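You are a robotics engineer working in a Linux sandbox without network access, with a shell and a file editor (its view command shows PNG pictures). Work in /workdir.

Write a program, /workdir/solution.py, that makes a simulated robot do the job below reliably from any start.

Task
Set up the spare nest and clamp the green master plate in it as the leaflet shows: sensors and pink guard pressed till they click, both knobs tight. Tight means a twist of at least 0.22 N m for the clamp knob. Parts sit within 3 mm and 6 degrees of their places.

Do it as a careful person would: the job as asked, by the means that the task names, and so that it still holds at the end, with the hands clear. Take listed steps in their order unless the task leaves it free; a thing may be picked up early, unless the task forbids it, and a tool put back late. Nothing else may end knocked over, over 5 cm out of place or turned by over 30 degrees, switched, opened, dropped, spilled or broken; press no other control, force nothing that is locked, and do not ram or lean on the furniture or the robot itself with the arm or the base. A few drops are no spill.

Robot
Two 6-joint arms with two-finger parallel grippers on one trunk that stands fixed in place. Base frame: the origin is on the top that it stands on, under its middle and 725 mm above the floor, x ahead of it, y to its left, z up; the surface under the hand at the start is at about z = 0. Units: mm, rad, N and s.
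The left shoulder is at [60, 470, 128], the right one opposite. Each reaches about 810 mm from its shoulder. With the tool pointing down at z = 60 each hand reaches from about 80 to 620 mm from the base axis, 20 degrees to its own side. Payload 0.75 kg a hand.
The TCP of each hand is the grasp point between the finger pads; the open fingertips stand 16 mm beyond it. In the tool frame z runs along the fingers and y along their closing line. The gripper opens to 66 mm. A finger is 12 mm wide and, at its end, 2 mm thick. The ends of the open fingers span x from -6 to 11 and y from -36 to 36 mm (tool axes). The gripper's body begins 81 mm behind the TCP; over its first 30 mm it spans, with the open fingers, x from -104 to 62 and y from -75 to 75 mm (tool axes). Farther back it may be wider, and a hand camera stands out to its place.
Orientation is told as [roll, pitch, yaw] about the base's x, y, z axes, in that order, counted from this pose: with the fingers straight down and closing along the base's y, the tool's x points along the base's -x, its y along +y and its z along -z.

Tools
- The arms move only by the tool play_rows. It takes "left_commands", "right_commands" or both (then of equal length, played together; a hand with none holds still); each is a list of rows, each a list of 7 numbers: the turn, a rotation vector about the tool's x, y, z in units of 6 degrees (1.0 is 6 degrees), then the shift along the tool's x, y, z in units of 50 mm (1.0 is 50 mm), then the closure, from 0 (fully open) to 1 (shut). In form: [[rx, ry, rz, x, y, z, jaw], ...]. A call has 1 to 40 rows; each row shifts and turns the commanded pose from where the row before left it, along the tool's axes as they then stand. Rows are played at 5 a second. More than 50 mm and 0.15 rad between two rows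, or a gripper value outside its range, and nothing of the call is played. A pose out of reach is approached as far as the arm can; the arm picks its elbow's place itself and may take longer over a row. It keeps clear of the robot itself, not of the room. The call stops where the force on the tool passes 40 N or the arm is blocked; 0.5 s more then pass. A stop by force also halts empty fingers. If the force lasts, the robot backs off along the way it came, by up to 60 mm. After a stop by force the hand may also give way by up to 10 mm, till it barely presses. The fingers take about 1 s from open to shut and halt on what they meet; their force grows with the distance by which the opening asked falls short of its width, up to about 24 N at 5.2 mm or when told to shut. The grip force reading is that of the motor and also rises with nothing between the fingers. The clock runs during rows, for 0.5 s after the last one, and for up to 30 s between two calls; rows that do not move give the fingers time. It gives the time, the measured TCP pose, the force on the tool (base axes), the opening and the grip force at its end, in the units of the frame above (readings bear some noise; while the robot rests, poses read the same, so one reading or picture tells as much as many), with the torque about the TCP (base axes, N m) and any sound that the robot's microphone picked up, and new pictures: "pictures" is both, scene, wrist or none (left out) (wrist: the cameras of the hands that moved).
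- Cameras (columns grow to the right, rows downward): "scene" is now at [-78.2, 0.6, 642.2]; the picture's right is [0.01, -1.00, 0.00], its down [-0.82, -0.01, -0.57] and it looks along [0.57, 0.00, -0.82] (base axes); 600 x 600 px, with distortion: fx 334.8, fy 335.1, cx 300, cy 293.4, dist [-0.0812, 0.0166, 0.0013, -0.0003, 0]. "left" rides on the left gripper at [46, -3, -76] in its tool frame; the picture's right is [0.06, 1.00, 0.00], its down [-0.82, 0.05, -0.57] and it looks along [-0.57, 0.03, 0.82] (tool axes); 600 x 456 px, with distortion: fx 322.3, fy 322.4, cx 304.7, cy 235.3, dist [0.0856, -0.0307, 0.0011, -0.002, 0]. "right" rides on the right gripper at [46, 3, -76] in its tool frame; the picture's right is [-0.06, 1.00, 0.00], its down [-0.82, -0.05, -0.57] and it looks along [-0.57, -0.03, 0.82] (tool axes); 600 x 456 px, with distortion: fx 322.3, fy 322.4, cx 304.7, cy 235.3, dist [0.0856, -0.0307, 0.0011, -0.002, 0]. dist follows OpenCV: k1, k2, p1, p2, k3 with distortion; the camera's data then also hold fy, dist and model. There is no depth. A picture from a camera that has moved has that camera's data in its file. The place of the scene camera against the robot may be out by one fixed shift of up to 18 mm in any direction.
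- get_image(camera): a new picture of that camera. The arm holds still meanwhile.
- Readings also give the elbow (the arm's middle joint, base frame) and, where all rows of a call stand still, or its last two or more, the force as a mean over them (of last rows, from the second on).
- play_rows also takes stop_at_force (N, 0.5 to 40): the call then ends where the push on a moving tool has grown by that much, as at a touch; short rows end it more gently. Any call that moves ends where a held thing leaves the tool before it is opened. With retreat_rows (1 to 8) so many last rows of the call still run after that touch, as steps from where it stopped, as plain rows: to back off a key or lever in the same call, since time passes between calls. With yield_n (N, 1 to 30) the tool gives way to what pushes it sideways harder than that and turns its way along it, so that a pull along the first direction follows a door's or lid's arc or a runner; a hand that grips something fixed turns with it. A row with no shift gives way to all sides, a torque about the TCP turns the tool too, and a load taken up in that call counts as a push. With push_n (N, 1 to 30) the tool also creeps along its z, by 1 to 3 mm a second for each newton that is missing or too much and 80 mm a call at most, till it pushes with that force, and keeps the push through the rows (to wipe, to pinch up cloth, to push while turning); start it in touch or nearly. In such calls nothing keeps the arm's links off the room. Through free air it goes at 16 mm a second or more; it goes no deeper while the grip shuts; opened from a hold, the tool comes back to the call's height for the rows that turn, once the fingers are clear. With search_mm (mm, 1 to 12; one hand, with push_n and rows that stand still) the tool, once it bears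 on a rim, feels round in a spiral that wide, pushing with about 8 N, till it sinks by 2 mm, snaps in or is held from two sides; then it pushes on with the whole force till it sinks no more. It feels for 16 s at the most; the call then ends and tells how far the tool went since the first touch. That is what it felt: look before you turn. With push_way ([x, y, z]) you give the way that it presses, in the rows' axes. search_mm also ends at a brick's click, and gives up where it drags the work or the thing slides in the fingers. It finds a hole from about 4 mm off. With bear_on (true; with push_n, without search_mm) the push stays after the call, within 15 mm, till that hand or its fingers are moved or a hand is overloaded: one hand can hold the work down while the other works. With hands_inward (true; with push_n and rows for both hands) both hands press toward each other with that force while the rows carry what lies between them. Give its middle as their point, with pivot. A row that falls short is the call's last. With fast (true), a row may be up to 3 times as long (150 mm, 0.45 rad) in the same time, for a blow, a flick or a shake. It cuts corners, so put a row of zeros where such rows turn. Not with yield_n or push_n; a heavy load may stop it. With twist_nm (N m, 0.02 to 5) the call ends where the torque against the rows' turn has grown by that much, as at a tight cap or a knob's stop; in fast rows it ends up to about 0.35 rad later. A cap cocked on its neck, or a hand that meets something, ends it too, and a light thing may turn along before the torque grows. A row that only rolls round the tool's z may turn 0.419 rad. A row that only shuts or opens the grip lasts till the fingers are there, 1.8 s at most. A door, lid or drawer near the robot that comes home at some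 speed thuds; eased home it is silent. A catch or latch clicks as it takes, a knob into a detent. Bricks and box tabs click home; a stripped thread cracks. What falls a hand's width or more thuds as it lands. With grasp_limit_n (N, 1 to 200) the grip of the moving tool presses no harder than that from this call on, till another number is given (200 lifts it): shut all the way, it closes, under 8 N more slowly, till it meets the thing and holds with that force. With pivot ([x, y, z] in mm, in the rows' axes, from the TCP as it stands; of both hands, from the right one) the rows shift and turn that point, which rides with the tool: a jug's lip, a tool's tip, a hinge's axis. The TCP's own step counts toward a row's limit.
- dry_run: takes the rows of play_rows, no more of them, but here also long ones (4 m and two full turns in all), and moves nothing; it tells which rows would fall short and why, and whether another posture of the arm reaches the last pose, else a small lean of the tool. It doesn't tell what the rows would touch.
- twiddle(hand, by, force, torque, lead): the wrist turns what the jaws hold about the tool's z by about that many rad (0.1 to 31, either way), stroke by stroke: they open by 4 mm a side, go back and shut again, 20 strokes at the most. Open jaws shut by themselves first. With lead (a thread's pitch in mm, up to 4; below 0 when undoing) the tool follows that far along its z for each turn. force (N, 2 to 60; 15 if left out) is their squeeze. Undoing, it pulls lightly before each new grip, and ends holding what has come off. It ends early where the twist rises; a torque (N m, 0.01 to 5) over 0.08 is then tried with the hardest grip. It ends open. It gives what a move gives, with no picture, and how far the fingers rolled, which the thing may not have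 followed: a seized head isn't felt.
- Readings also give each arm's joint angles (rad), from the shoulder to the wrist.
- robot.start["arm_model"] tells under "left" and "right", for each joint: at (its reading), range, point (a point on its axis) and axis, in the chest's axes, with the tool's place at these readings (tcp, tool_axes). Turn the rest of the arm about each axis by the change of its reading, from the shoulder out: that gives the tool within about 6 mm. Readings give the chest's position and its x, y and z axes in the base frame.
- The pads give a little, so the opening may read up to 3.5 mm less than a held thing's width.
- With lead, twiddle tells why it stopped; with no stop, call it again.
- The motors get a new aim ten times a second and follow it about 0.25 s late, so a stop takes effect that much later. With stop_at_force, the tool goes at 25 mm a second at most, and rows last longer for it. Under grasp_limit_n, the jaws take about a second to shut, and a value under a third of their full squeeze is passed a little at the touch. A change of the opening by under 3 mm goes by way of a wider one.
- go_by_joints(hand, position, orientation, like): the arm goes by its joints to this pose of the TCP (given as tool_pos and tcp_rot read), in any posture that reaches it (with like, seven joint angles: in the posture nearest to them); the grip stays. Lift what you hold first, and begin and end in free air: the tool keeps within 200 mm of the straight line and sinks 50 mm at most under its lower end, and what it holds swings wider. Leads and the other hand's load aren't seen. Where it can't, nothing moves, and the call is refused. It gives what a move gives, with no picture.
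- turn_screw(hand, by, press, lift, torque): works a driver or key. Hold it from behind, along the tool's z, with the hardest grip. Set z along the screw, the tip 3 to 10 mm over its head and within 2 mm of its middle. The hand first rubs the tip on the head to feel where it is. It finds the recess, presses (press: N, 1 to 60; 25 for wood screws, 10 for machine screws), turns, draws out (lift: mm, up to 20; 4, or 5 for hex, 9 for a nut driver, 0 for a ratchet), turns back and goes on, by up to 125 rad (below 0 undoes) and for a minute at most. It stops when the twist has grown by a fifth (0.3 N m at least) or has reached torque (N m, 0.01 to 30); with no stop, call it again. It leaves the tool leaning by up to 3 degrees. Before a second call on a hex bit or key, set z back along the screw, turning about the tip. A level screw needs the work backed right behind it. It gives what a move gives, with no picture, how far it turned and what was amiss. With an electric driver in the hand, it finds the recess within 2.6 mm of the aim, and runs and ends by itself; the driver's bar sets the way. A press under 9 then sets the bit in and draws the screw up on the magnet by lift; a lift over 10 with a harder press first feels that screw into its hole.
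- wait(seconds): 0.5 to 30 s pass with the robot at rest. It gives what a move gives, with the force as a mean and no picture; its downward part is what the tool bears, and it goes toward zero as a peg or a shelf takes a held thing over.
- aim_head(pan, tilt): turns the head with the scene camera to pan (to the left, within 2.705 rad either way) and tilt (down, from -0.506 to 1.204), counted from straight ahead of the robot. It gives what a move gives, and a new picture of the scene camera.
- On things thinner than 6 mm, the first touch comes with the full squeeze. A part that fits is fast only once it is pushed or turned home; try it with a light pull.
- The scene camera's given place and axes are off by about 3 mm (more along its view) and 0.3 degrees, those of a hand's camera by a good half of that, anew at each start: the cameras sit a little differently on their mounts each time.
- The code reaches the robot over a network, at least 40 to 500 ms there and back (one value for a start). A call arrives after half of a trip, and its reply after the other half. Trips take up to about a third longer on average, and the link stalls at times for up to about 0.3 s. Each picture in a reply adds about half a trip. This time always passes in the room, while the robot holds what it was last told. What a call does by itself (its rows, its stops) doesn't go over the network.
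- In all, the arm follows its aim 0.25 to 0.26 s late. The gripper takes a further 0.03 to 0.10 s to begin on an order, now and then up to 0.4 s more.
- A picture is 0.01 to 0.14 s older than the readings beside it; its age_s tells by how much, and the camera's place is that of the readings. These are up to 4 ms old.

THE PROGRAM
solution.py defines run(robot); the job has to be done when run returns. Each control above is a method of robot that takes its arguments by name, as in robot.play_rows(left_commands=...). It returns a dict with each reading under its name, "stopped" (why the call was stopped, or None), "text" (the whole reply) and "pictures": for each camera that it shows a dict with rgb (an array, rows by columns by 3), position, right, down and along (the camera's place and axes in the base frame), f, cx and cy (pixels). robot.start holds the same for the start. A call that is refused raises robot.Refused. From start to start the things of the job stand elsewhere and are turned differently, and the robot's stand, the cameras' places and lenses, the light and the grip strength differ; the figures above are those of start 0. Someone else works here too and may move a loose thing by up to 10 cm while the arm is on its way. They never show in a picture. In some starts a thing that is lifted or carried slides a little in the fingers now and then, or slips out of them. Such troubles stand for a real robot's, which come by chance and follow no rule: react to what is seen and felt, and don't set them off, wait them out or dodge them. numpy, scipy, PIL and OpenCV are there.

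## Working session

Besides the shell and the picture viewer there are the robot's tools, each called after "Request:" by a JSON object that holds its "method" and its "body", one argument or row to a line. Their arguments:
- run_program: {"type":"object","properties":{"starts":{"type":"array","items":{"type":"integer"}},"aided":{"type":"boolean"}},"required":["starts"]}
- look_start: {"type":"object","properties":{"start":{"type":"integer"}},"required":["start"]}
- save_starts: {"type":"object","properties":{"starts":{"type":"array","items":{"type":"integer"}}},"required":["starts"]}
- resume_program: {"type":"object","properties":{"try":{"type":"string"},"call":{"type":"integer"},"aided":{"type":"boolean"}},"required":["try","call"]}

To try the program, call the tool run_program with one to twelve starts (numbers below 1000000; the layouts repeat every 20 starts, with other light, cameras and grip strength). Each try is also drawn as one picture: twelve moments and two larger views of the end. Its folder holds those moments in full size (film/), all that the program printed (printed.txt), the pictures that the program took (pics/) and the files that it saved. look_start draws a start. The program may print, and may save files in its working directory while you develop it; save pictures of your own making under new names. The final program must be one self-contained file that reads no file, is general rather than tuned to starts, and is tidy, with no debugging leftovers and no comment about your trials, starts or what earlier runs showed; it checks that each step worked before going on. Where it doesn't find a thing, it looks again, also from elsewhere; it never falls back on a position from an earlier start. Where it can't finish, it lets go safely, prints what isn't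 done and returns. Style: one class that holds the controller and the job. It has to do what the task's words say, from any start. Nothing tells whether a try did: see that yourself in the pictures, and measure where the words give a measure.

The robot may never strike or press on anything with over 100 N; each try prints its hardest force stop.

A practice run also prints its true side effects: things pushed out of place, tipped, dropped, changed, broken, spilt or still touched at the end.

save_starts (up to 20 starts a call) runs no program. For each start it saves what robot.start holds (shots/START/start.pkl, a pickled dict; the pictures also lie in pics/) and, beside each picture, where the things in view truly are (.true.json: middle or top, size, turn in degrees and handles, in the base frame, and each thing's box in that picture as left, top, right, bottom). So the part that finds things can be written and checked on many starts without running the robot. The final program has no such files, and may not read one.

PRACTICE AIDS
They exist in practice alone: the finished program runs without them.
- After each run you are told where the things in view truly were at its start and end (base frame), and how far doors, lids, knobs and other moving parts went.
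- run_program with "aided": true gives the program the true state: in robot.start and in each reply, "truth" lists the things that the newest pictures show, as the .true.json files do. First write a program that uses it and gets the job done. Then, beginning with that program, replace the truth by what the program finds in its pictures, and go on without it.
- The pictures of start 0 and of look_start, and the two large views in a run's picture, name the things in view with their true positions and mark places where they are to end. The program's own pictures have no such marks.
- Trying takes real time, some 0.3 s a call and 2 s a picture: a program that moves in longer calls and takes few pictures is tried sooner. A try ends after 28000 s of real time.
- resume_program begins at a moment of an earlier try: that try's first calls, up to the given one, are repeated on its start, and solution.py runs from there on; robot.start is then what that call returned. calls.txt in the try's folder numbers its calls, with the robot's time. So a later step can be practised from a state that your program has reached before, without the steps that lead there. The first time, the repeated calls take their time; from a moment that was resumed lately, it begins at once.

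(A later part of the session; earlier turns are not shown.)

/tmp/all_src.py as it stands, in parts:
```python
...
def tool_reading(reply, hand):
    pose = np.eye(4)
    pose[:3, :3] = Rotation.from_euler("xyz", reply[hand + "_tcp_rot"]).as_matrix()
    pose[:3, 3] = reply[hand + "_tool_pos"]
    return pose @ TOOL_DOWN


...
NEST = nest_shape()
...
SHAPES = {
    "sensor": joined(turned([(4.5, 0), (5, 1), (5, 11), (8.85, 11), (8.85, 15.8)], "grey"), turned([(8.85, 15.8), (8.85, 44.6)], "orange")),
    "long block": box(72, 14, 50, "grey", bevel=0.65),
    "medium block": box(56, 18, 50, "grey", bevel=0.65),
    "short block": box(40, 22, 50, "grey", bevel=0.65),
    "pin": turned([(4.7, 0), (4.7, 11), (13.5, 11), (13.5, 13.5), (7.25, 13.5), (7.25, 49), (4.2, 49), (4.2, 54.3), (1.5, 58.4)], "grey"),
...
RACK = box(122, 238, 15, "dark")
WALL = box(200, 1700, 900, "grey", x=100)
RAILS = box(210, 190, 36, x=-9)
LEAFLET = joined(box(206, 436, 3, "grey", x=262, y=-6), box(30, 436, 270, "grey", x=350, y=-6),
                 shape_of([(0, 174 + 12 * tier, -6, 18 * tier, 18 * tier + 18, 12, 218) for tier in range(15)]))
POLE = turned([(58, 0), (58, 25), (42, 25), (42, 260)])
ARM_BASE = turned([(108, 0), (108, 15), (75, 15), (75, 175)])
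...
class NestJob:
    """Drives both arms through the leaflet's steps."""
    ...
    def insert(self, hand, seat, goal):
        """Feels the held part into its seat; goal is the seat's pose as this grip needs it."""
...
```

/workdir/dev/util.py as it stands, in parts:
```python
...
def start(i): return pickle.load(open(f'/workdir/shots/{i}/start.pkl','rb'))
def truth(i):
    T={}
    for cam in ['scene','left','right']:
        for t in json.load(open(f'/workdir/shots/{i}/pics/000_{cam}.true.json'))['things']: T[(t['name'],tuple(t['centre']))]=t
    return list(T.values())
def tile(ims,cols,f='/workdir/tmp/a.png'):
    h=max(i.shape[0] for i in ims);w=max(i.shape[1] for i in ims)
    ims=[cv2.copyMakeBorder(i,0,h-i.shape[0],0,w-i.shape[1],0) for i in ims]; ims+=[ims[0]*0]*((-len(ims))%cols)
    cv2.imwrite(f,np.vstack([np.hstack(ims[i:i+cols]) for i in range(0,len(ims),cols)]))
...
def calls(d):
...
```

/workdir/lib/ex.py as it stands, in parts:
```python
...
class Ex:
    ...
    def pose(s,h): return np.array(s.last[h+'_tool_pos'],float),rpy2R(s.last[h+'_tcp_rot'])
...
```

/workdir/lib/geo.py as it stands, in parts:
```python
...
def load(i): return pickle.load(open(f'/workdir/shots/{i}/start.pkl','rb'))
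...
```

```bash
cd /workdir; for s in 3 6; do echo "== $s"; grep "PLAN\|SETBACK\|HEARD\|END" runs/019_start$s/notes.txt | cut -c1-150 | sed 's/ cpu.*//' | head -70; done
```

```text
== 3
109 PLAN sensor right cost 1.2 lean 15 15 w 18 [ 401. -172.   -0.] [450.  12.   5.] seat True t 383
128 HEARD snap
131 PLAN sensor right cost 2.3 lean 20 20 w 18 [ 610. -189.   -0.] [365.  21.   5.] seat True t 434
150 HEARD snap
153 PLAN medium block right cost 3.5 lean 0 0 w 56.0 [ 570. -429.    0.] [120.  90.   0.] rest False t 487
170 PLAN long block right cost 3.1 lean 0 0 w 14.0 [ 353. -175.   50.] [210. -50.  50.] rest False t 527
184 PLAN short block right cost 3.1 lean 25 25 w 22.0 [ 206. -405.   50.] [338. 134.  54.] seat True t 554
185 SETBACK the right arm was stopped: stopped in row 22 (right hand): the arm was blocked (arm near the robot's body); the commanded pose is now the 
186 PLAN short block right cost 3.2 lean 25 25 w 22.0 [ 206. -405.   50.] [338. 134.  54.] seat True t 564
205 PLAN long block left cost 0.5 lean 5 5 w 14.0 [210. -50.  50.] [505. 112.  54.] seat True t 611
226 PLAN medium block left cost 0.4 lean 5 5 w 18.0 [120.  90.  50.] [422. 124.  54.] seat True t 661
244 PLAN pin right cost 1.0 lean 15 15 w 15 [ 396. -402.   -0.] [510. -39.   5.] seat True t 700
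264 PLAN pin right cost 0.5 lean 10 10 w 15 [ 371. -255.   -0.] [299.  78.   5.] seat True t 747
284 PLAN pin right cost 0.2 lean 0 0 w 15 [ 174. -119.    0.] [299. -39.   5.] seat True t 790
303 PLAN post right cost 8.7 lean 30 30 w 16 [ 548. -362.    5.] [543.  17.   5.] seat False t 828
322 PLAN post left cost 2.7 lean 25 25 w 16 [543.  17.   5.] [542. 107.   5.] seat True t 869
342 PLAN post right cost 3.6 lean 30 30 w 16 [ 548. -305.    5.] [543.  17.   5.] seat True t 913
363 PLAN pillar left cost 1.4 lean 0 0 w 24.0 [126. -37.  43.] [425. 201.  59.] seat True t 958
385 PLAN pillar right cost 1.3 lean 5 5 w 24.0 [ 373. -331.   -0.] [425. -88.  16.] seat True t 1018
408 PLAN plate left cost 0.3 lean 0 0 w 8 [426. 384.  42.] [419.  56.  54.] seat True t 1075
429 PLAN finger left cost 0.8 lean 0 0 w 22 [217.  43.  10.] [425. 189.  69.] seat True t 1122
449 PLAN finger right cost 0.4 lean 0 0 w 22 [ 202. -180.   10.] [425. -76.  69.] seat True t 1167
469 PLAN collar right cost 3.1 lean 0 0 w 22 [ 173. -286.    9.] [150. -70.   9.] rest False t 1217
483 PLAN collar left cost 0.3 lean 0 0 w 22 [150. -70.   0.] [425. 189.  69.] seat True t 1244
503 PLAN collar right cost 0.3 lean 0 0 w 22 [ 399. -470.    9.] [425. -76.  78.] seat True t 1291
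506 SETBACK the collar no longer lies as it did [ 402.21 -469.82   66.33]
507 PLAN collar right cost 0.4 lean 0 0 w 22 [ 386. -403.    9.] [425. -76.  78.] seat True t 1302
527 PLAN knob right cost 3.4 lean 0 0 w 34 [ 108. -188.    0.] [150. -80.   0.] rest False t 1343
541 PLAN knob left cost 0.6 lean 0 0 w 34 [150. -80.   0.] [425. 189.  78.] seat True t 1370
579 PLAN guard right cost 2.8 lean 0 0 w 25.5 [ 332. -428.   -0.] [150. -80.   0.] rest True t 1470
594 PLAN guard right cost 2.8 lean 0 0 w 25.5 [150. -80.   0.] [ 180. -210.    0.] rest True t 1502
610 PLAN knob left cost 4.3 lean 5 5 w 34 [233. 117.   9.] [150. -80.   0.] rest False t 1532
613 SETBACK the knob no longer lies as it did [234.98 118.67  85.65]
759 END ['knob', 'guard']
== 6
60 PLAN sensor right cost 0.8 lean 10 10 w 18 [ 344. -278.   -0.] [431.  11.   5.] seat True t 188
75 HEARD snap
78 PLAN sensor right cost 0.4 lean 5 5 w 18 [ 440. -138.   -0.] [346.  21.   5.] seat True t 229
95 HEARD snap
98 PLAN medium block right cost 3.7 lean 10 10 w 56.0 [ 208. -445.   50.] [120. -80.  50.] rest False t 272
113 PLAN long block right cost 4.2 lean 25 25 w 14.0 [ 369. -390.    0.] [130. 190.   0.] rest False t 306
128 PLAN short block right cost 2.1 lean 25 25 w 22.0 [ 470. -510.   50.] [319. 133.  54.] seat True t 342
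147 PLAN medium block left cost 0.5 lean 5 5 w 18.0 [120. -80.  50.] [403. 124.  54.] seat True t 388
171 PLAN long block left cost 0.3 lean 5 5 w 14.0 [130. 190.  50.] [486. 111.  54.] seat True t 443
190 PLAN pin right cost 0.8 lean 15 15 w 15 [ 214. -159.   -0.] [490. -40.   5.] seat True t 483
211 PLAN pin right cost 0.5 lean 10 10 w 15 [ 337. -175.   -0.] [280.  77.   5.] seat True t 531
230 PLAN pin right cost 2.2 lean 20 20 w 15 [ 575. -186.   -0.] [280. -40.   5.] seat True t 572
248 PLAN post right cost 7.9 lean 25 25 w 16 [ 527. -363.    5.] [523.  16.   5.] seat False t 617
267 PLAN post left cost 2.5 lean 25 25 w 16 [523.  16.   5.] [523. 106.   5.] seat True t 662
286 PLAN post right cost 3.0 lean 25 25 w 16 [ 528. -305.    5.] [523.  16.   5.] seat True t 706
308 PLAN pillar right cost 4.1 lean 0 0 w 24.0 [  44. -172.   43.] [110. -90.  43.] rest False t 754
322 PLAN pillar left cost 1.3 lean 5 5 w 24.0 [110. -90.  43.] [406. 200.  59.] seat True t 788
346 PLAN pillar right cost 2.6 lean 20 20 w 24.0 [ 128. -349.   -0.] [406. -89.  16.] seat True t 857
348 SETBACK the right arm was stopped: stopped in row 12 (right hand): the arm was blocked (arm near the robot's body); the commanded pose is now the 
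349 PLAN pillar right cost 3.1 lean 20 20 w 24.0 [ 128. -349.   -0.] [406. -89.  16.] seat True t 868
378 PLAN plate left cost 0.2 lean 0 0 w 8 [409. 384.  41.] [400.  56.  54.] seat True t 938
399 PLAN finger right cost 0.6 lean 0 0 w 22 [ 260. -218.   10.] [406. -76.  69.] seat True t 984
418 PLAN finger left cost 0.4 lean 0 0 w 22 [166.  55.  10.] [406. 188.  69.] seat True t 1036
437 PLAN collar right cost 3.1 lean 0 0 w 22 [ 270. -303.    9.] [140.  50.   9.] rest False t 1084
452 PLAN collar left cost 0.3 lean 0 0 w 22 [140.  50.   9.] [406. 188.  78.] seat True t 1119
470 PLAN collar right cost 0.3 lean 0 0 w 22 [ 297. -349.    9.] [406. -76.  78.] seat True t 1164
491 PLAN knob right cost 3.4 lean 0 0 w 34 [ 401. -242.   -0.] [140.  60.   0.] rest False t 1209
506 PLAN knob left cost 0.5 lean 0 0 w 34 [140.  60.   0.] [406. 188.  78.] seat True t 1240
524 SETBACK the left arm was stopped: stopped in row 8 (left hand): the force on the tool passed its limit at 46 N (the readings are from after the st
596 PLAN knob left cost 0.5 lean 3 0 w 34 [407. 188.  80.] [406. 188.  78.] seat True t 1518
623 PLAN knob right cost 0.5 lean 0 0 w 34 [ 180. -248.   -0.] [406. -76.  78.] seat True t 1597
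640 SETBACK the right arm was stopped: stopped in row 7 (right hand): the force on the tool passed its limit at 40 N (the readings are from after the 
647 PLAN knob right cost 0.5 lean 1 0 w 34 [140.  49.   0.] [406. -76.  78.] seat True t 1648
663 SETBACK the right arm was stopped: stopped in row 7 (right hand): the force on the tool passed its limit at 42 N (the readings are from after the 
664 SETBACK the right arm was stopped: stopped in row 5 (right hand): the held thing left the tool; the commanded pose is now the measured one [421.09
665 HEARD thud, thud
954 SETBACK the left arm was stopped: stopped in row 8 (left hand): the force on the tool passed its limit at 40 N (the readings are from after the st
1267 END ['knob', 'guard']
```

```bash
cd /workdir; p(){ awk -v a=$2 -v b=$3 '$1>=a && $1<=b' runs/019_start$1/notes.txt | cut -c1-170; echo; }; p 8 532 609; p 6 506 526;  p 6 623 666
```

```text
532 PLAN knob left cost 0.5 lean 0 0 w 34 [160. -80.   0.] [428. 183.  78.] seat True t 1167 cpu 152
535     measure knob share 0.68 n 71 step [ 2.02 -0.35 -0.15] [-0.01 -0.01  0.18]
535     obs [147. -41. 157.] seeds 0
538     pre [-0.48 -0.01  0.43] [ 0.52 -0.02 -0.23]
541     held knob share 0.56 n 44 step [ 0.1   0.15 -0.73] [ 0.02 -1.6  -0.01]
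543     held knob share 0.63 n 49 step [-0.01  0.08 -0.04] [ 0.02 -0.2  -0.  ]
543     nest nest share 0.51 n 27 step [-0.31  0.72 -0.12] [-0.05 -0.03 -0.01]
547      above [ 0.09 -0.51 11.56] [-0.71 -1.06 -0.17]
548      sunk [-0.4   0.49  6.66] [-0.61 -0.43  0.51]
549 SETBACK the left arm was stopped: stopped in row 7 (left hand): the force on the tool passed its limit at 40 N (the readings are from after the stop); the commanded p
552     held knob share 0.14 n 12 step [-0.   -0.    0.22] [ 0.01 -0.82  0.  ]
552     held knob share 0.62 n 52 step [ 0.34  0.15 -0.68] [ 0.02 -1.11  0.03]
556 PLAN knob left cost 3.4 lean 1 0 w 34 [160. 260.   0.] [160. -80.   0.] rest False t 1216 cpu 158
558     measure knob share 0.70 n 73 step [-1.29  2.06  0.02] [-0.01 -0.01  0.52]
558     obs [139. 302. 155.] seeds 0
562     pre [0.22 0.79 1.27] [ 0.73  0.01 -0.04]
565     held knob share 0.58 n 46 step [0.38 0.05 0.06] [ 0.01 -0.49 -0.  ]
567     held knob share 0.53 n 41 step [ 0.05  0.04 -0.16] [ 0.   -0.36 -0.  ]
571 PLAN knob left cost 0.5 lean 0 0 w 34 [160. -80.   0.] [428. 183.  78.] seat True t 1242 cpu 162
573     measure knob share 0.67 n 70 step [ 0.17  0.54 -0.17] [-0.01  0.02  0.22]
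573     obs [146. -38. 158.] seeds 0
577     pre [-0.23  0.61  1.32] [0.35 0.36 0.28]
580     held knob share 0.54 n 42 step [0.12 0.1  0.05] [ 0.01 -1.5  -0.01]
582     held knob share 0.61 n 47 step [-0.22  0.13  0.73] [ 0.03  0.22 -0.01]
582     nest nest share 0.46 n 31 step [-1.96  0.57 -0.35] [0.02 0.01 0.  ]
586      above [-0.8  -0.31 12.58] [-1.1  -1.15 -0.35]
587      sunk [-0.37  0.68  6.4 ] [-0.5  -0.82  0.27]
589      started [-0.94  0.47  2.63] [  -1.09    0.97 -155.61]
591      pulled [-0.87  0.55  2.94] [  -1.16    1.21 -155.82]
594      stroke [-5.05  2.02 23.58] 5.58 False 30.6 [0.25, -0.44, 0.08]
596      stroke [-5.81  2.22 21.19] 5.57 False 30.6 [0.26, -0.37, 0.08]
598      stroke [-5.11  2.19 19.53] 5.58 False 30.3 [0.45, -0.37, 0.05]
600      stroke [-5.33  2.21 17.07] 5.57 False 30.0 [0.55, -0.12, 0.01]
602      stroke [-6.12  2.5  14.98] 5.57 False 29.4 [0.31, -0.59, 0.08]
604      stroke [ 1.36  6.22 15.44] 0.85 True 29.9 [-0.45, -0.08, -0.38]
606      stroke [-2.33  2.19 15.16] 0.11 True 29.4 [-0.52, 0.27, -0.44]
609     nest nest share 0.47 n 18 step [0.63 0.42 0.84] [-0.04 -0.05  0.  ]
609     sits knob share 0.69 n 72 step [-0.53  0.91 -0.07] [-0.34 -0.67 -0.  ]
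609 PLAN knob right cost 4.1 lean 15 15 w 34 [ 106. -348.   -0.] [160. -80.   0.] rest False t 1331 cpu 165

506 PLAN knob left cost 0.5 lean 0 0 w 34 [140.  60.   0.] [406. 188.  78.] seat True t 1240 cpu 168
509     measure knob share 0.61 n 63 step [-2.41  1.92 -0.27] [-0.   -0.01  0.35]
509     obs [127.  99. 155.] seeds 1 NEW guard[205. -29.  -0.] q0.80 t0 GONE guard[203. -25.  22.] q0.74 t180
513     pre [ 0.61 -0.93  1.07] [-0.31 -0.1  -0.34]
516     held knob share 0.43 n 36 step [-0.32 -0.11  0.79] [-0.01  1.38  0.01]
518     held knob share 0.45 n 38 step [-0.15 -0.01  0.42] [-0.    0.08  0.  ]
518     nest nest share 0.40 n 24 step [0.36 0.16 0.89] [0.05 0.   0.05]
522      above [-0.99  0.54 13.27] [-0.49 -0.28 -0.21]
523      sunk [0.11 0.61 7.4 ] [ 0.05 -0.22  0.18]
524 SETBACK the left arm was stopped: stopped in row 8 (left hand): the force on the tool passed its limit at 46 N (the readings are from after the stop); the commanded p

623     nest nest share 0.43 n 24 step [0.46 0.34 0.44] [-0.03 -0.03 -0.06]
623     sits knob share 0.66 n 70 step [-0.23  0.42 -0.28] [ 0.03 -0.67 -0.  ]
623 PLAN knob right cost 0.5 lean 0 0 w 34 [ 180. -248.   -0.] [406. -76.  78.] seat True t 1597 cpu 267
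626     measure knob share 0.70 n 73 step [-1.52 -1.26  0.03] [ 0.02 -0.01 -0.08]
626     obs [ 156. -288.  160.] seeds 0
629     pre [ 0.16 -1.05  0.85] [-0.6   0.1   0.18]
632     held knob share 0.58 n 47 step [-0.07  0.02  0.37] [ 0.01 -1.33 -0.  ]
634     held knob share 0.62 n 50 step [-0.05 -0.03 -0.19] [ 0.01 -0.57  0.  ]
634     nest nest share 0.72 n 41 step [-0.2   0.01  0.25] [ 0.01 -0.    0.05]
638      above [ 1.52  0.12 12.38] [ 0.64 -0.85  0.15]
639      sunk [-0.18 -0.53  7.38] [ 0.26 -0.11 -0.15]
640 SETBACK the right arm was stopped: stopped in row 7 (right hand): the force on the tool passed its limit at 40 N (the readings are from after the stop); the commanded
643     held knob share 0.28 n 22 step [-0.91  0.03 -0.06] [-0.   -1.09  0.  ]
643     held knob share 0.43 n 35 step [ 0.17  0.08 -0.34] [0.   0.51 0.02]
647 PLAN knob right cost 0.5 lean 1 0 w 34 [140.  49.   0.] [406. -76.  78.] seat True t 1648 cpu 271
649     measure knob share 0.70 n 72 step [ -1.44 -11.38  -0.21] [ 0.02 -0.    0.33]
649     obs [129.  -3. 159.] seeds 0
652     pre [ 0.67 -0.11  0.94] [-0.46 -0.13  0.5 ]
655     held knob share 0.58 n 47 step [0.36 0.08 0.65] [ 0.04 -0.39 -0.  ]
657     held knob share 0.60 n 49 step [-0.1   0.01  0.33] [ 0.01  0.19 -0.  ]
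657     nest nest share 0.60 n 40 step [-1.58 -0.17 -0.83] [0.04 0.02 0.06]
661      above [-0.06  0.45 14.76] [ 1.19 -0.9   0.16]
662      sunk [-0.21 -0.63  8.72] [ 0.29 -0.52  0.23]
663 SETBACK the right arm was stopped: stopped in row 7 (right hand): the force on the tool passed its limit at 42 N (the readings are from after the stop); the commanded
664 SETBACK the right arm was stopped: stopped in row 5 (right hand): the held thing left the tool; the commanded pose is now the measured one [421.09 -72.04 140.39]
665 HEARD thud, thud
```

View /workdir/start0/pics/000_scene.png

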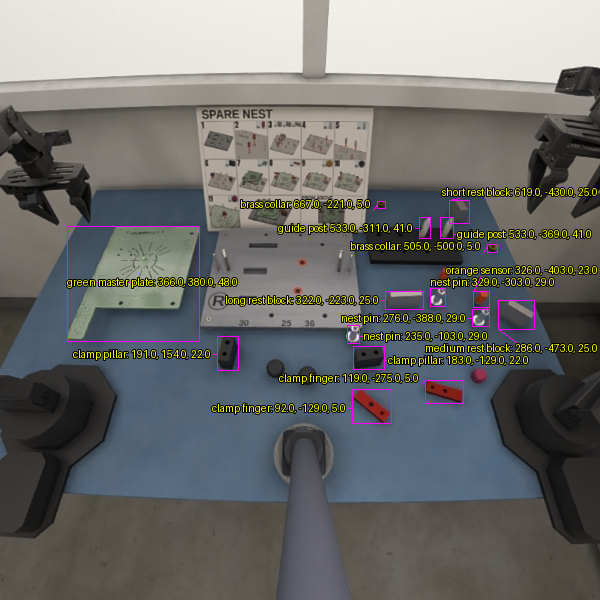

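View /workdir/runs/019_start2/film.png

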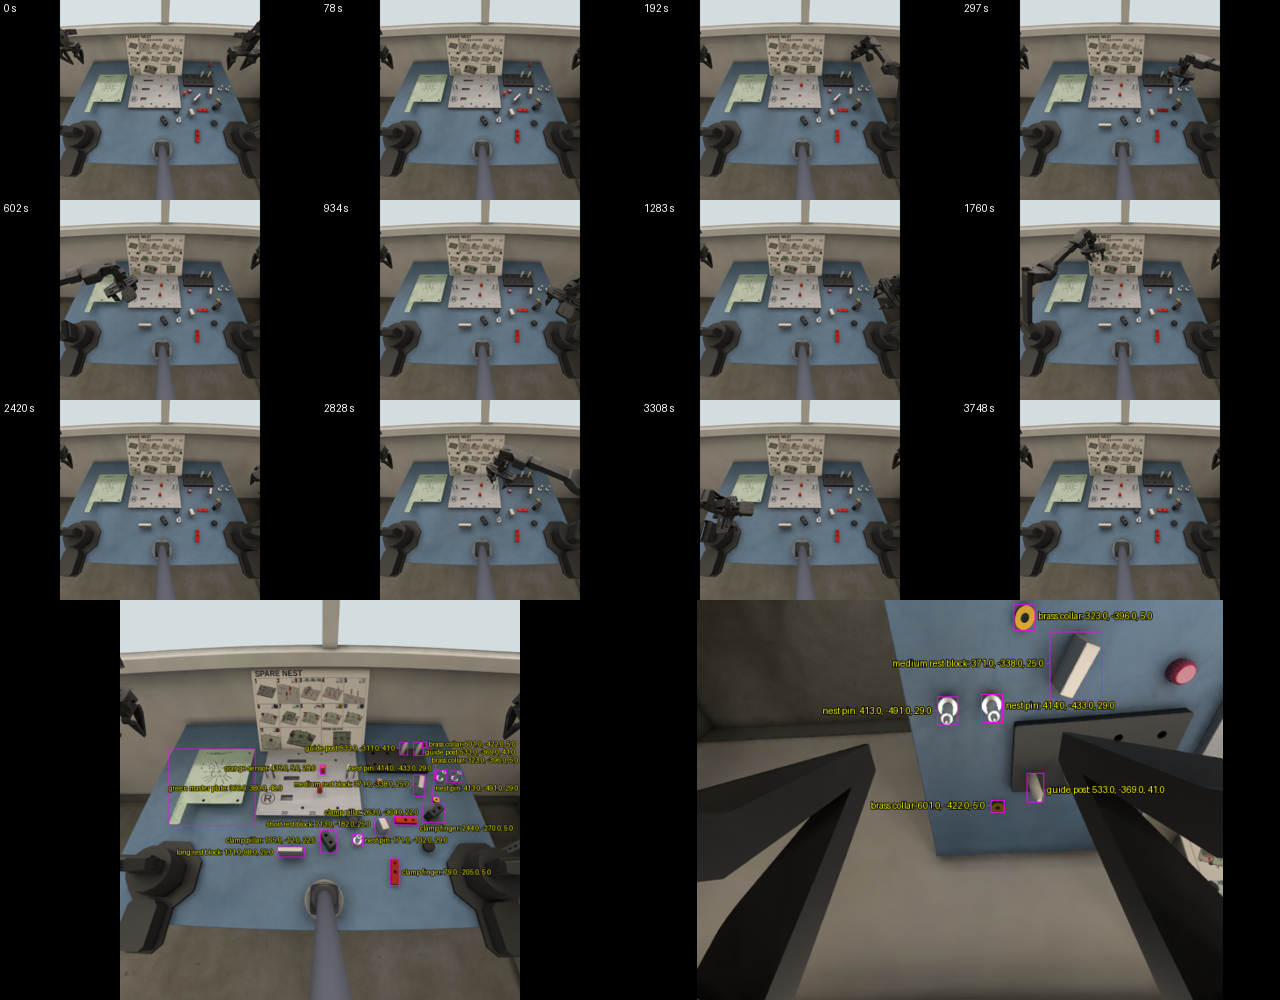

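```bash
cd /workdir; p(){ awk -v a=$2 -v b=$3 '$1>=a && $1<=b' runs/019_start$1/notes.txt | cut -c1-400; echo; }; p 2 20 48 | grep -v "^[0-9]* *obs.*seeds [0-9]*$"; p 2 119 135; grep -c "NEW" runs/019_start2/notes.txt; grep -o "[a-z ]*block\[ *3[56][0-9]\. -3[345][0-9][^q]*q[0-9.]* t[0-9]*" runs/019_start2/notes.txt | head -12; p 3 575 625 | grep -v "stroke\|held\|pre"
```

```text
28 fingers left 0.860062893081761 [ 0.69 -1.3  -0.93]
30 large ('0.71', array([ 495.84, -287.5 ,    1.02])) ('0.94', array([399.29, 372.26,  40.55]))
32     obs [ 272. -340.  262.] seeds 9 NEW plate[399. 372.  41.] q1.00 t0 guard[ 381. -208.    0.] q0.80 t0 collar[ 311. -403.   -0.] q0.73 t0 long block[ 307. -241.   -0.] q0.92 t0 medium block[ 360. -345.   -0.] q0.86 t0 post[ 521. -317.    5.] q0.94 t0 pin[ 404. -439.   -0.] q0.94 t0
34     obs [ 436. -322.  260.] seeds 2 NEW post[ 521. -375.    5.] q0.94 t0
36     obs [ 261. -455.  261.] seeds 3 NEW collar[ 588. -427.   -0.] q0.94 t0 pin[ 402. -498.   -0.] q0.94 t0
38     obs [ 129. -373.  260.] seeds 10 NEW finger[ 232. -276.    0.] q0.94 t0 finger[  66. -213.   -0.] q0.90 t0 knob[ 139. -326.    0.] q0.94 t0 short block[ 201. -190.   -0.] q0.94 t0 pillar[ 252. -371.   -0.] q0.84 t0 knob[ 220. -105.   -0.] q0.94 t0
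40     obs [ 294. -199.  263.] seeds 5 NEW sensor[ 350. -164.   -0.] q0.94 t0 guard[ 382. -208.   -0.] q0.89 t0 GONE guard[ 382. -208.   -0.] q0.85 t0
42     obs [ 431. -452.  262.] seeds 1 NEW sensor[ 657. -424.   -0.] q0.94 t0
48     obs [101. -74. 260.] seeds 3 NEW pillar[154. -19.  -0.] q0.94 t0 short block[ 202. -188.   -0.] q0.82 t0 pin[ 160. -109.   -0.] q0.94 t0 GONE short block[ 201. -190.   -0.] q0.88 t0
48 PLAN sensor right cost 0.8 lean 15 15 w 18 [ 350. -164.   -0.] [423.  -1.   5.] seat True t 136 cpu 59

119 PLAN medium block right cost 3.1 lean 0 0 w 18.0 [ 360. -345.   50.] [190.  50.  50.] rest False t 287 cpu 75
121     measure medium block share 0.57 n 39 step [-0.94  0.14 -0.27] [-0.04  0.04 -0.56]
121     obs [ 324. -327.  158.] seeds 1 NEW long block[ 373. -349.   36.] q0.74 t90 GONE medium block[ 360. -345.   -0.] q0.79 t0
121 SETBACK the medium block no longer lies as it did [ 365.17 -344.26   82.21]
124     obs [ 245. -350.  262.] seeds 0
126     obs [ 245. -464.  261.] seeds 0
128     obs [ 102. -421.  262.] seeds 1
130     obs [ 417. -367.  262.] seeds 0
132     obs [ 274. -252.  261.] seeds 3 NEW knob[ 222. -103.   -0.] q0.94 t0 GONE knob[219. -96.   0.] q0.70 t0
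134     obs [ 187. -355.  261.] seeds 0

72
 medium block[ 360. -345.   -0.] q0.86 t0
 medium block[ 360. -345.   -0.] q0.79 t0
579     nest nest share 0.43 n 26 step [-0.1   0.37 -0.26] [-0.01 -0.02 -0.  ]
579     sits knob share 0.72 n 75 step [-0.15  0.6  -0.57] [-0.6  -0.88 -0.  ]
579 PLAN guard right cost 2.8 lean 0 0 w 25.5 [ 332. -428.   -0.] [150. -80.   0.] rest True t 1470 cpu 269
582     measure guard share 0.73 n 44 step [ 0.1   0.06 -0.06] [-0.02 -0.01  0.18]
582     obs [ 308. -465.  145.] seeds 0
594 PLAN guard right cost 2.8 lean 0 0 w 25.5 [150. -80.   0.] [ 180. -210.    0.] rest True t 1502 cpu 271
596     measure guard share 0.78 n 47 step [-0.11  1.37  0.06] [ 0.01 -0.   -0.08]
596     obs [ 135. -122.  145.] seeds 2 NEW knob[233. 117.   9.] q0.76 t0 GONE knob[240. 135.   0.] q0.84 t0
610 PLAN knob left cost 4.3 lean 5 5 w 34 [233. 117.   9.] [150. -80.   0.] rest False t 1532 cpu 276
613     measure knob share 0.19 n 13 step [15.6  -1.19  0.01] [-0.  0.  0.]
613     obs [234. 156. 166.] seeds 0 GONE knob[233. 117.   9.] q0.76 t0
613 SETBACK the knob no longer lies as it did [234.98 118.67  85.65]
616     obs [175. 216. 262.] seeds 6
618     obs [ 72. 232. 261.] seeds 1
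620     obs [160.  37. 263.] seeds 4
622     obs [298. 165. 260.] seeds 2 NEW long block[371. 216.  69.] q0.65 t91
624     obs [130. 338. 260.] seeds 1 NEW knob[241. 191.  68.] q0.63 t90
```

```bash
cd /workdir; python - <<'E'
import sys; sys.path.insert(0,'dev')
from util import *
fs=glob.glob('runs/019_start2/dbg_012[01]_measure.jpg')+glob.glob('runs/019_start3/dbg_061[0-3]_measure.jpg')+glob.glob('runs/019_start0/dbg_083[3-9]_measure.jpg')+glob.glob('runs/019_start9/dbg_380[0-5]_measure.jpg')
print(fs); tile([cv2.imread(f) for f in fs],4)
E
awk '$1>=825 && $1<=845' runs/019_start0/notes.txt | cut -c1-200;  awk '$1>=3795 && $1<=3806' runs/019_start9/notes.txt | cut -c1-200; for s in 0 9; do grep SETBACK runs/019_start$s/notes.txt | sed 's/^[0-9]* SETBACK//; s/\[.*//; s/[0-9]\+/N/g' | cut -c1-110 | sort | uniq -c; grep -c PLAN runs/019_start$s/notes.txt; done
```

```text
['runs/019_start2/dbg_0121_measure.jpg', 'runs/019_start3/dbg_0613_measure.jpg']
827 PLAN guard right cost 2.8 lean 0 0 w 25.5 [ 180. -210.    0.] [ 320. -310.    0.] rest True t 1936 cpu 307
829     measure guard share 0.80 n 48 step [-0.73 -0.45 -0.01] [ 0.01 -0.    0.01]
829     obs [ 168. -252.  148.] seeds 0
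832     pre [0.85 0.48 1.29] [ 0.02 -0.23 -0.04]
835     held guard share 0.95 n 35 step [-0.28 -0.07  1.15] [-0.    0.89 -0.  ]
837     held guard share 0.89 n 33 step [-0.11 -0.04  0.25] [ 0.01  0.11 -0.  ]
841 PLAN guard right cost 2.8 lean 0 0 w 25.5 [ 320. -310.    0.] [ 180. -210.    0.] rest True t 1960 cpu 310
843     measure guard share 0.87 n 52 step [-1.89 -1.06 -0.01] [-0.01 -0.03  0.01]
843     obs [ 296. -349.  146.] seeds 0
3797     pre [-1.34  0.03  0.91] [-0.16  0.09 -0.15]
3800     held finger share 0.59 n 48 step [-0.05  0.01 -0.33] [ 0.    0.04 -0.  ]
3802     held finger share 0.59 n 48 step [-0.01 -0.   -0.18] [0.   0.8  0.04]
3806 PLAN finger right cost 2.7 lean 0 0 w 22 [ 240. -240.   10.] [200.  30.  10.] rest True t 8028 cpu 1426
      1  the fingers closed to N mm on the guard 
538
      3  the finger has slipped out of the fingers 
      1  the fingers closed to N mm on the finger 
      4  the right arm was stopped: stopped in row N (right hand): the held thing left the tool; the commanded pose is
      7  there is no way to move the long block 
529
```

View /workdir/tmp/a.png

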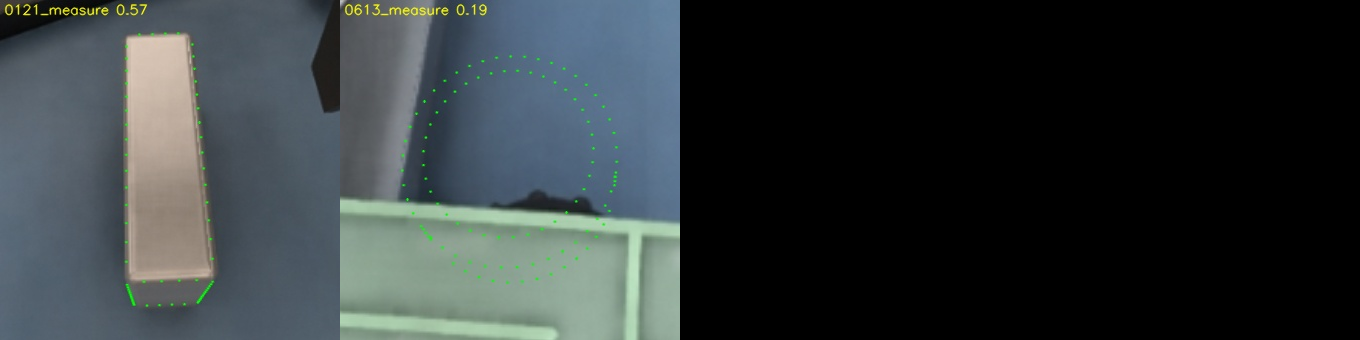

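View /workdir/runs/019_start3/film.png

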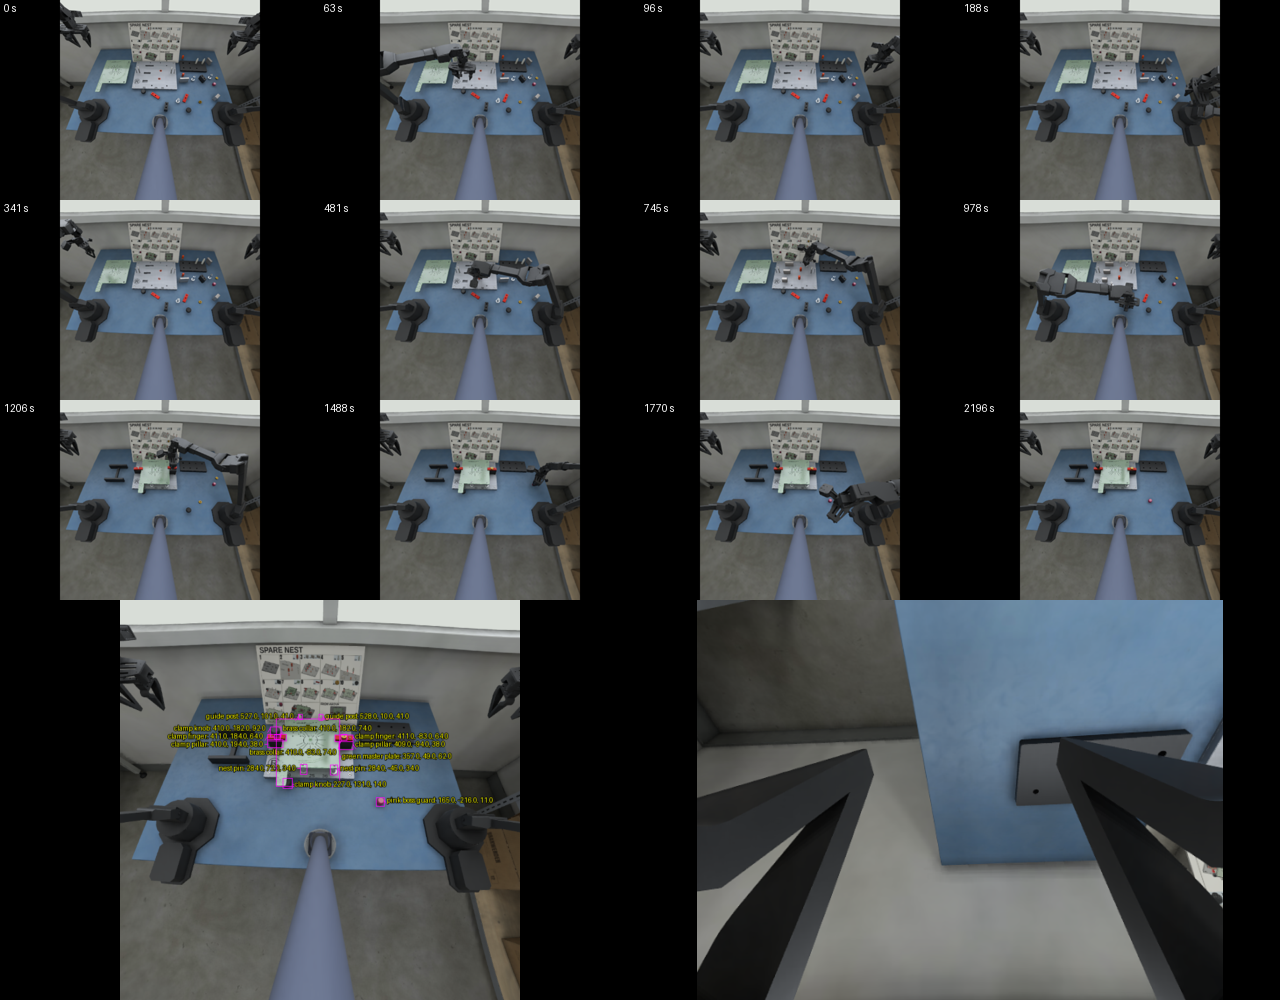

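```bash
cd /workdir; p(){ awk -v a=$2 -v b=$3 '$1>=a && $1<=b' runs/019_start$1/notes.txt | cut -c1-330; echo; }; p 3 30 109 | grep -v "^[0-9]* *obs.*seeds [0-9]*$" | grep "knob"; p 3 625 760 | grep -v "^[0-9]* *obs.*seeds [0-9]*$" | head -20; p 6 524 596 | grep -v "^[0-9]* *obs.*seeds [0-9]*$" | head
```

```text
36     obs [ 150. -358.  260.] seeds 5 NEW collar[ 174. -286.   -0.] q0.94 t0 knob[ 106. -190.   -0.] q0.88 t0 long block[ 352. -168.   -0.] q0.70 t0 short block[ 206. -405.   -0.] q0.74 t0
64     obs [107.  40. 255.] seeds 6 NEW knob[241. 137.   0.] q0.83 t0
626     obs [166. 233. 244.] seeds 0 GONE knob[241. 191.  68.] q0.63 t90
634     obs [265. 411. 261.] seeds 1 NEW knob[247. 183.  35.] q0.60 t0
636     obs [290. 248. 228.] seeds 0 GONE knob[247. 183.  35.] q0.60 t0
644     obs [445. 225. 263.] seeds 3 NEW long block[447. 198.  51.] q0.60 t90
646     obs [241. 401. 261.] seeds 1 NEW knob[248. 183.  35.] q0.63 t0
648     obs [292. 250. 227.] seeds 0 GONE knob[248. 183.  35.] q0.63 t0
656     obs [429. 296. 260.] seeds 8 GONE long block[447. 198.  51.] q0.54 t90
665     obs [ 392. -217.  259.] seeds 7 NEW long block[371. -79.  16.] q0.71 t0
670     obs [493. 188. 251.] seeds 1 NEW post[549.  19.  24.] q0.68 t90 GONE long block[371. -79.  16.] q0.71 t0
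674     obs [484. 337. 261.] seeds 10 NEW medium block[467. 188.  46.] q0.70 t89
681     obs [ 550. -230.  258.] seeds 9 NEW long block[ 566. -116.   19.] q0.64 t5
696     obs [513. 181. 245.] seeds 6 NEW long block[644. 295.  -0.] q0.69 t0
705     obs [ 504. -163.  234.] seeds 7 GONE long block[ 566. -116.   19.] q0.42 t5
731     obs [124. -22. 263.] seeds 1 NEW knob[229. 119.  31.] q0.69 t0
734     obs [170. 173. 221.] seeds 0 GONE knob[229. 119.  31.] q0.69 t0
745     obs [ 270. -104.  262.] seeds 4 GONE long block[371. 216.  69.] q0.65 t91
754     obs [ -5. 323. 270.] seeds 1 NEW knob[219. 177.  60.] q0.61 t90
756     obs [128. 159. 236.] seeds 1 GONE knob[219. 177.  60.] q0.61 t90
759 END ['knob', 'guard']

524 SETBACK the left arm was stopped: stopped in row 8 (left hand): the force on the tool passed its limit at 46 N (the readings are from after the stop); the commanded pose is now the measured one [405.4  165.09 113.82]
528     obs [331.  79. 259.] seeds 2 GONE knob[138.  62.  -0.] q0.75 t0
594     obs [300. 204. 263.] seeds 14 NEW knob[407. 188.  80.] q0.70 t3
596 PLAN knob left cost 0.5 lean 3 0 w 34 [407. 188.  80.] [406. 188.  78.] seat True t 1518 cpu 265
```

```bash
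cd /workdir; cat > tmp/kn.py <<'E'
import sys; sys.path.insert(0,'/workdir/dev')
from util import *
import re
for d in sys.argv[1:]:
    L=calls('/workdir/runs/'+d)
    for l in open(f'/workdir/runs/{d}/notes.txt'):
        if ' sunk ' in l:
            n=int(l.split()[0]); print(d,l.strip())
            h='left' if 'left_commands' in L[n][1] else 'right'; T0=tool_reading(L[n][2],h)
            for i in range(n,n+5):
                nm,a,o=L[i]
                if h+'_commands' not in a: break
                T=tool_reading(o,h); 
                print('   ',i,len(a[h+'_commands']),'d',(T[:3,3]-T0[:3,3]).round(1),'z',(T[:3,2]-T0[:3,2])[:2],'q6 %.2f'%o[h+'_joint angles'][-1],'w',o[h+'_grip_width'],'F',o[h+'_contact_force'],'M',o[h+'_torque'],o['heard'],(o['stopped'] or '')[11:50])
E
python tmp/kn.py 019_start8 019_start3 019_start6 017_start0 016_start0 2>&1 | cut -c1-200; ls runs; ls exp
```

```text
019_start8 548      sunk [-0.4   0.49  6.66] [-0.61 -0.43  0.51]
Traceback (most recent call last):
  File "/workdir/tmp/kn.py", line 14, in <module>
    print('   ',i,len(a[h+'_commands']),'d',(T[:3,3]-T0[:3,3]).round(1),'z',(T[:3,2]-T0[:3,2])[:2],'q6 %.2f'%o[h+'_joint angles'][-1],'w',o[h+'_grip_width'],'F',o[h+'_contact_force'],'M',o[h+'_torque'
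                                                                                                                                                                                                        
KeyError: 'heard'
002_start0
003_start0
004_start0
005_start0
006_start0
006_start1
007_start0
007_start12
007_start3
007_start6
007_start9
008_start0
008_start3
009_start0
009_start3
010_start0
011_start0
012_start0
013_start0
014_start0
014_start20
014_start40
014_start60
014_start80
015_start0
015_start20
015_start40
015_start60
015_start80
016_start0
017_start0
018_start1
018_start10
018_start13
018_start15
018_start17
018_start19
018_start2
018_start4
018_start5
018_start7
019_start0
019_start2
019_start3
019_start6
019_start8
019_start9
e1.py
e10.py
e11.py
e2.py
e3.py
e4.py
e5.py
e6.py
e7.py
e8.py
e9.py
k1.py
k2.py
s1.py
```

```bash
cd /workdir; sed -i "s/o\['heard'\]/o.get('heard')/; s/range(n,n+5)/range(n,n+3)/" tmp/kn.py; python tmp/kn.py 019_start8 019_start3 019_start6 017_start0 016_start0 2>&1 | cut -c1-170; tail -25 runs/019_start8/printed.txt | cut -c1-200
```

```text
019_start8 548      sunk [-0.4   0.49  6.66] [-0.61 -0.43  0.51]
    548 6 d [0. 0. 0.] z [0. 0.] q6 -0.06 w 32.2 F [-3.3, 3.3, 13.2] M [0.26, 0.37, -0.12] None 
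    549 7 d [ 4.  12.1 -2.8] z [-0.01  0.04] q6 1.94 w 31.9 F [2.5, -2.4, 3.2] M [0.28, -0.06, 0.01] None row 7 (left hand): the force on the too
    550 5 d [ 4.  11.1 30. ] z [-0.01  0.04] q6 1.93 w 31.9 F [3.4, -1.8, -6.4] M [-0.11, -0.2, -0.05] None 
019_start8 587      sunk [-0.37  0.68  6.4 ] [-0.5  -0.82  0.27]
    587 6 d [0. 0. 0.] z [0. 0.] q6 -0.06 w 32.2 F [-9.6, 7.6, 7.3] M [-0.36, -0.19, -0.05] None 
    588 7 d [-0.1  0.1 -2.6] z [-0.    0.01] q6 2.75 w 32.6 F [-7.1, 5.1, 2.6] M [0.29, 0.25, -0.79] None 
    589 14 d [-0.1  0.1 -3.7] z [-0.01  0.  ] q6 -2.79 w 32.2 F [-5.2, 3.6, 4.6] M [-0.08, -0.07, 0.09] None 
019_start8 638      sunk [-0.79 -0.41  5.86] [-0.07  0.31 -0.17]
    638 6 d [0. 0. 0.] z [0. 0.] q6 0.10 w 32.0 F [-13.2, -14.9, 2.2] M [0.25, -0.09, -0.08] None 
    639 8 d [ 0.3  0.6 -3.5] z [-0.01  0.  ] q6 -2.74 w 32.8 F [-12.2, -12.9, -0.9] M [-0.02, 0.24, -0.79] None 
    640 14 d [ 0.3  0.3 -6. ] z [-0.01 -0.  ] q6 2.79 w 32.4 F [-1.4, -3.0, 3.4] M [-0.12, 0.41, 0.06] None 
019_start3 557      sunk [-0.32  0.21  5.68] [-0.05 -0.42 -0.57]
    557 6 d [0. 0. 0.] z [0. 0.] q6 -0.13 w 32.2 F [-5.2, 4.4, 8.0] M [-0.22, 0.16, -0.01] None 
    558 8 d [ 0.3 -0.6 -3. ] z [-0.  0.] q6 2.76 w 32.6 F [-0.9, 1.4, 2.5] M [0.02, 0.19, -0.52] None 
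    559 14 d [ 0.8 -0.2 -4.3] z [-0.    0.01] q6 -2.78 w 32.5 F [-2.2, 0.9, 0.5] M [0.5, 0.02, -0.01] None 
019_start6 523      sunk [0.11 0.61 7.4 ] [ 0.05 -0.22  0.18]
    523 7 d [0. 0. 0.] z [0. 0.] q6 -0.14 w 32.7 F [-8.7, 8.2, 8.3] M [-0.33, -0.02, -0.04] None 
    524 8 d [  0.3 -24.9  -2.7] z [ 0.02 -0.06] q6 2.28 w 0.0 F [5.0, -6.9, 0.9] M [-0.31, -0.18, 0.04] None row 8 (left hand): the force on the too
    525 2 d [  0.8 -23.3  -2.8] z [ 0.02 -0.05] q6 2.27 w 12.3 F [8.7, -9.9, 4.9] M [0.28, 0.23, 0.02] None 
019_start6 639      sunk [-0.18 -0.53  7.38] [ 0.26 -0.11 -0.15]
    639 6 d [0. 0. 0.] z [0. 0.] q6 0.01 w 32.7 F [0.7, 0.2, 12.6] M [-0.29, 0.19, -0.04] None 
    640 7 d [-13.7   1.9  -2.3] z [-0.04 -0.02] q6 -2.20 w 31.7 F [-5.1, -5.0, -1.6] M [0.31, -0.05, -0.09] None row 7 (right hand): the force on the to
    641 5 d [-13.7   1.7  31.4] z [-0.04 -0.02] q6 -2.21 w 31.4 F [2.0, 2.6, -5.5] M [0.09, -0.22, -0.04] None 
019_start6 662      sunk [-0.21 -0.63  8.72] [ 0.29 -0.52  0.23]
    662 7 d [0. 0. 0.] z [0. 0.] q6 0.01 w 32.5 F [-4.8, -3.8, 9.2] M [-0.48, 0.23, 0.03] None 
    663 7 d [17.3  4.  -1.7] z [0.05 0.03] q6 -2.61 w 23.4 F [-3.3, -3.5, -3.6] M [0.15, -0.32, 0.05] None row 7 (right hand): the force on the to
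    664 5 d [17.5  4.9 25.3] z [0.04 0.03] q6 -2.59 w 0.0 F [5.6, 5.7, 4.7] M [-0.19, 0.24, 0.04] None row 5 (right hand): the held thing left
Setback: the left arm was stopped: stopped in row 7 (left hand): the force on the tool passed its limit at 40 N (the readings are from after the stop); the commanded pose is now the measured one
The nest is set up and the plate is clamped.
```

```bash
cd /workdir; cat >> dev/util.py <<'E'
def states(d):
    f=open(f'/workdir/runs/{d}/states.pkl','rb')
    while True:
        try: yield pickle.load(f)
        except Exception: return
def job(d,n=0):
    for k,S in states(d):
        if k>=n: break
    j=NestJob.__new__(NestJob); vars(j).update(S); j.n=k
    for t in j.parts: t.shape=SHAPES[t.kind]
    for t in j.furniture: t.shape={'nest':NEST,'leaflet':LEAFLET,'pole':POLE,'wall':WALL,'base':ARM_BASE,'rack':RACK,'rails':RAILS}[t.kind]
    return j
E
cat > tmp/reach.py <<'E'
import sys; sys.path.insert(0,'/workdir/dev')
from util import *
j=job('019_start8',58); print(j.n,[(t.kind,t.pose[:3,3].round()) for t in j.furniture],j.bench,[a.errors[9:12] for a in j.arms.values()])
far=[]
for i in range(20):
    for t in truth(i):
        c=t['centre']
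        if c[0]>560 and 'post' not in t['name']: far.append((round(c[0]),round(c[1]),round(c[2]),t['name'].split()[-1],i))
print(sorted(far))
E
python tmp/reach.py; python - <<'E'
import sys; sys.path.insert(0,'/workdir/dev')
from util import *
ims=[]
for i in (0,9,4):
    s=start(i); im=np.asarray(s['pictures']['scene']['rgb'])[...,::-1]
    ims.append(cv2.resize(im[60:300,300:500],None,fx=2.2,fy=2.2,interpolation=cv2.INTER_CUBIC))
tile(ims,3)
E
```

```text
58 [('nest', array([418.,  50.,   0.])), ('leaflet', array([418.,  50.,   0.])), ('pole', array([15., -3.,  0.])), ('wall', array([752.,   0.,   0.])), ('base', array([  78., -471.,    0.])), ('base', array([ 71., 465.,   0.])), ('rack', array([ 525., -280.,    1.])), ('rails', array([430., 379.,   0.]))] [[  10.   -541.68]
 [ 744.49  645.22]] [array([17.92, -1.11,  0.32]), array([11.24, -5.  ,  0.21])]
[(571, -475, 25, 'block', 14), (580, -246, 29, 'pin', 10), (580, -191, 29, 'pin', 6), (587, -432, 25, 'block', 17), (601, -422, 5, 'collar', 2), (602, -332, 10, 'pin', 17), (602, -251, 5, 'finger', 15), (614, -444, 5, 'collar', 10), (616, -383, 5, 'collar', 11), (619, -530, 5, 'finger', 4), (619, -430, 25, 'block', 0), (619, -241, 29, 'pin', 8), (619, -198, 23, 'sensor', 8), (623, -195, 5, 'collar', 16), (629, -444, 29, 'pin', 15), (632, -283, 22, 'pillar', 1), (633, -239, 25, 'block', 19), (635, -256, 23, 'sensor', 14), (636, -199, 25, 'block', 5), (638, -428, 29, 'pin', 18), (638, -379, 29, 'pin', 8), (639, -292, 29, 'pin', 5), (639, -244, 29, 'pin', 16), (640, -236, 22, 'pillar', 17), (649, -347, 22, 'pillar', 16), (649, -278, 29, 'pin', 18), (651, -345, 25, 'block', 12), (651, -225, 25, 'block', 1), (652, -398, 29, 'pin', 15), (655, -340, 25, 'block', 4), (659, -328, 29, 'pin', 9), (660, -179, 23, 'sensor', 10),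 (660, -170, 29, 'pin', 9), (667, -354, 25, 'block', 10), (667, -234, 23, 'sensor', 4), (667, -221, 5, 'collar', 0), (675, -302, 5, 'finger', 11), (678, -339, 25, 'block', 7), (693, -316, 23, 'sensor', 5), (700, -209, 23, 'sensor', 13)]
```

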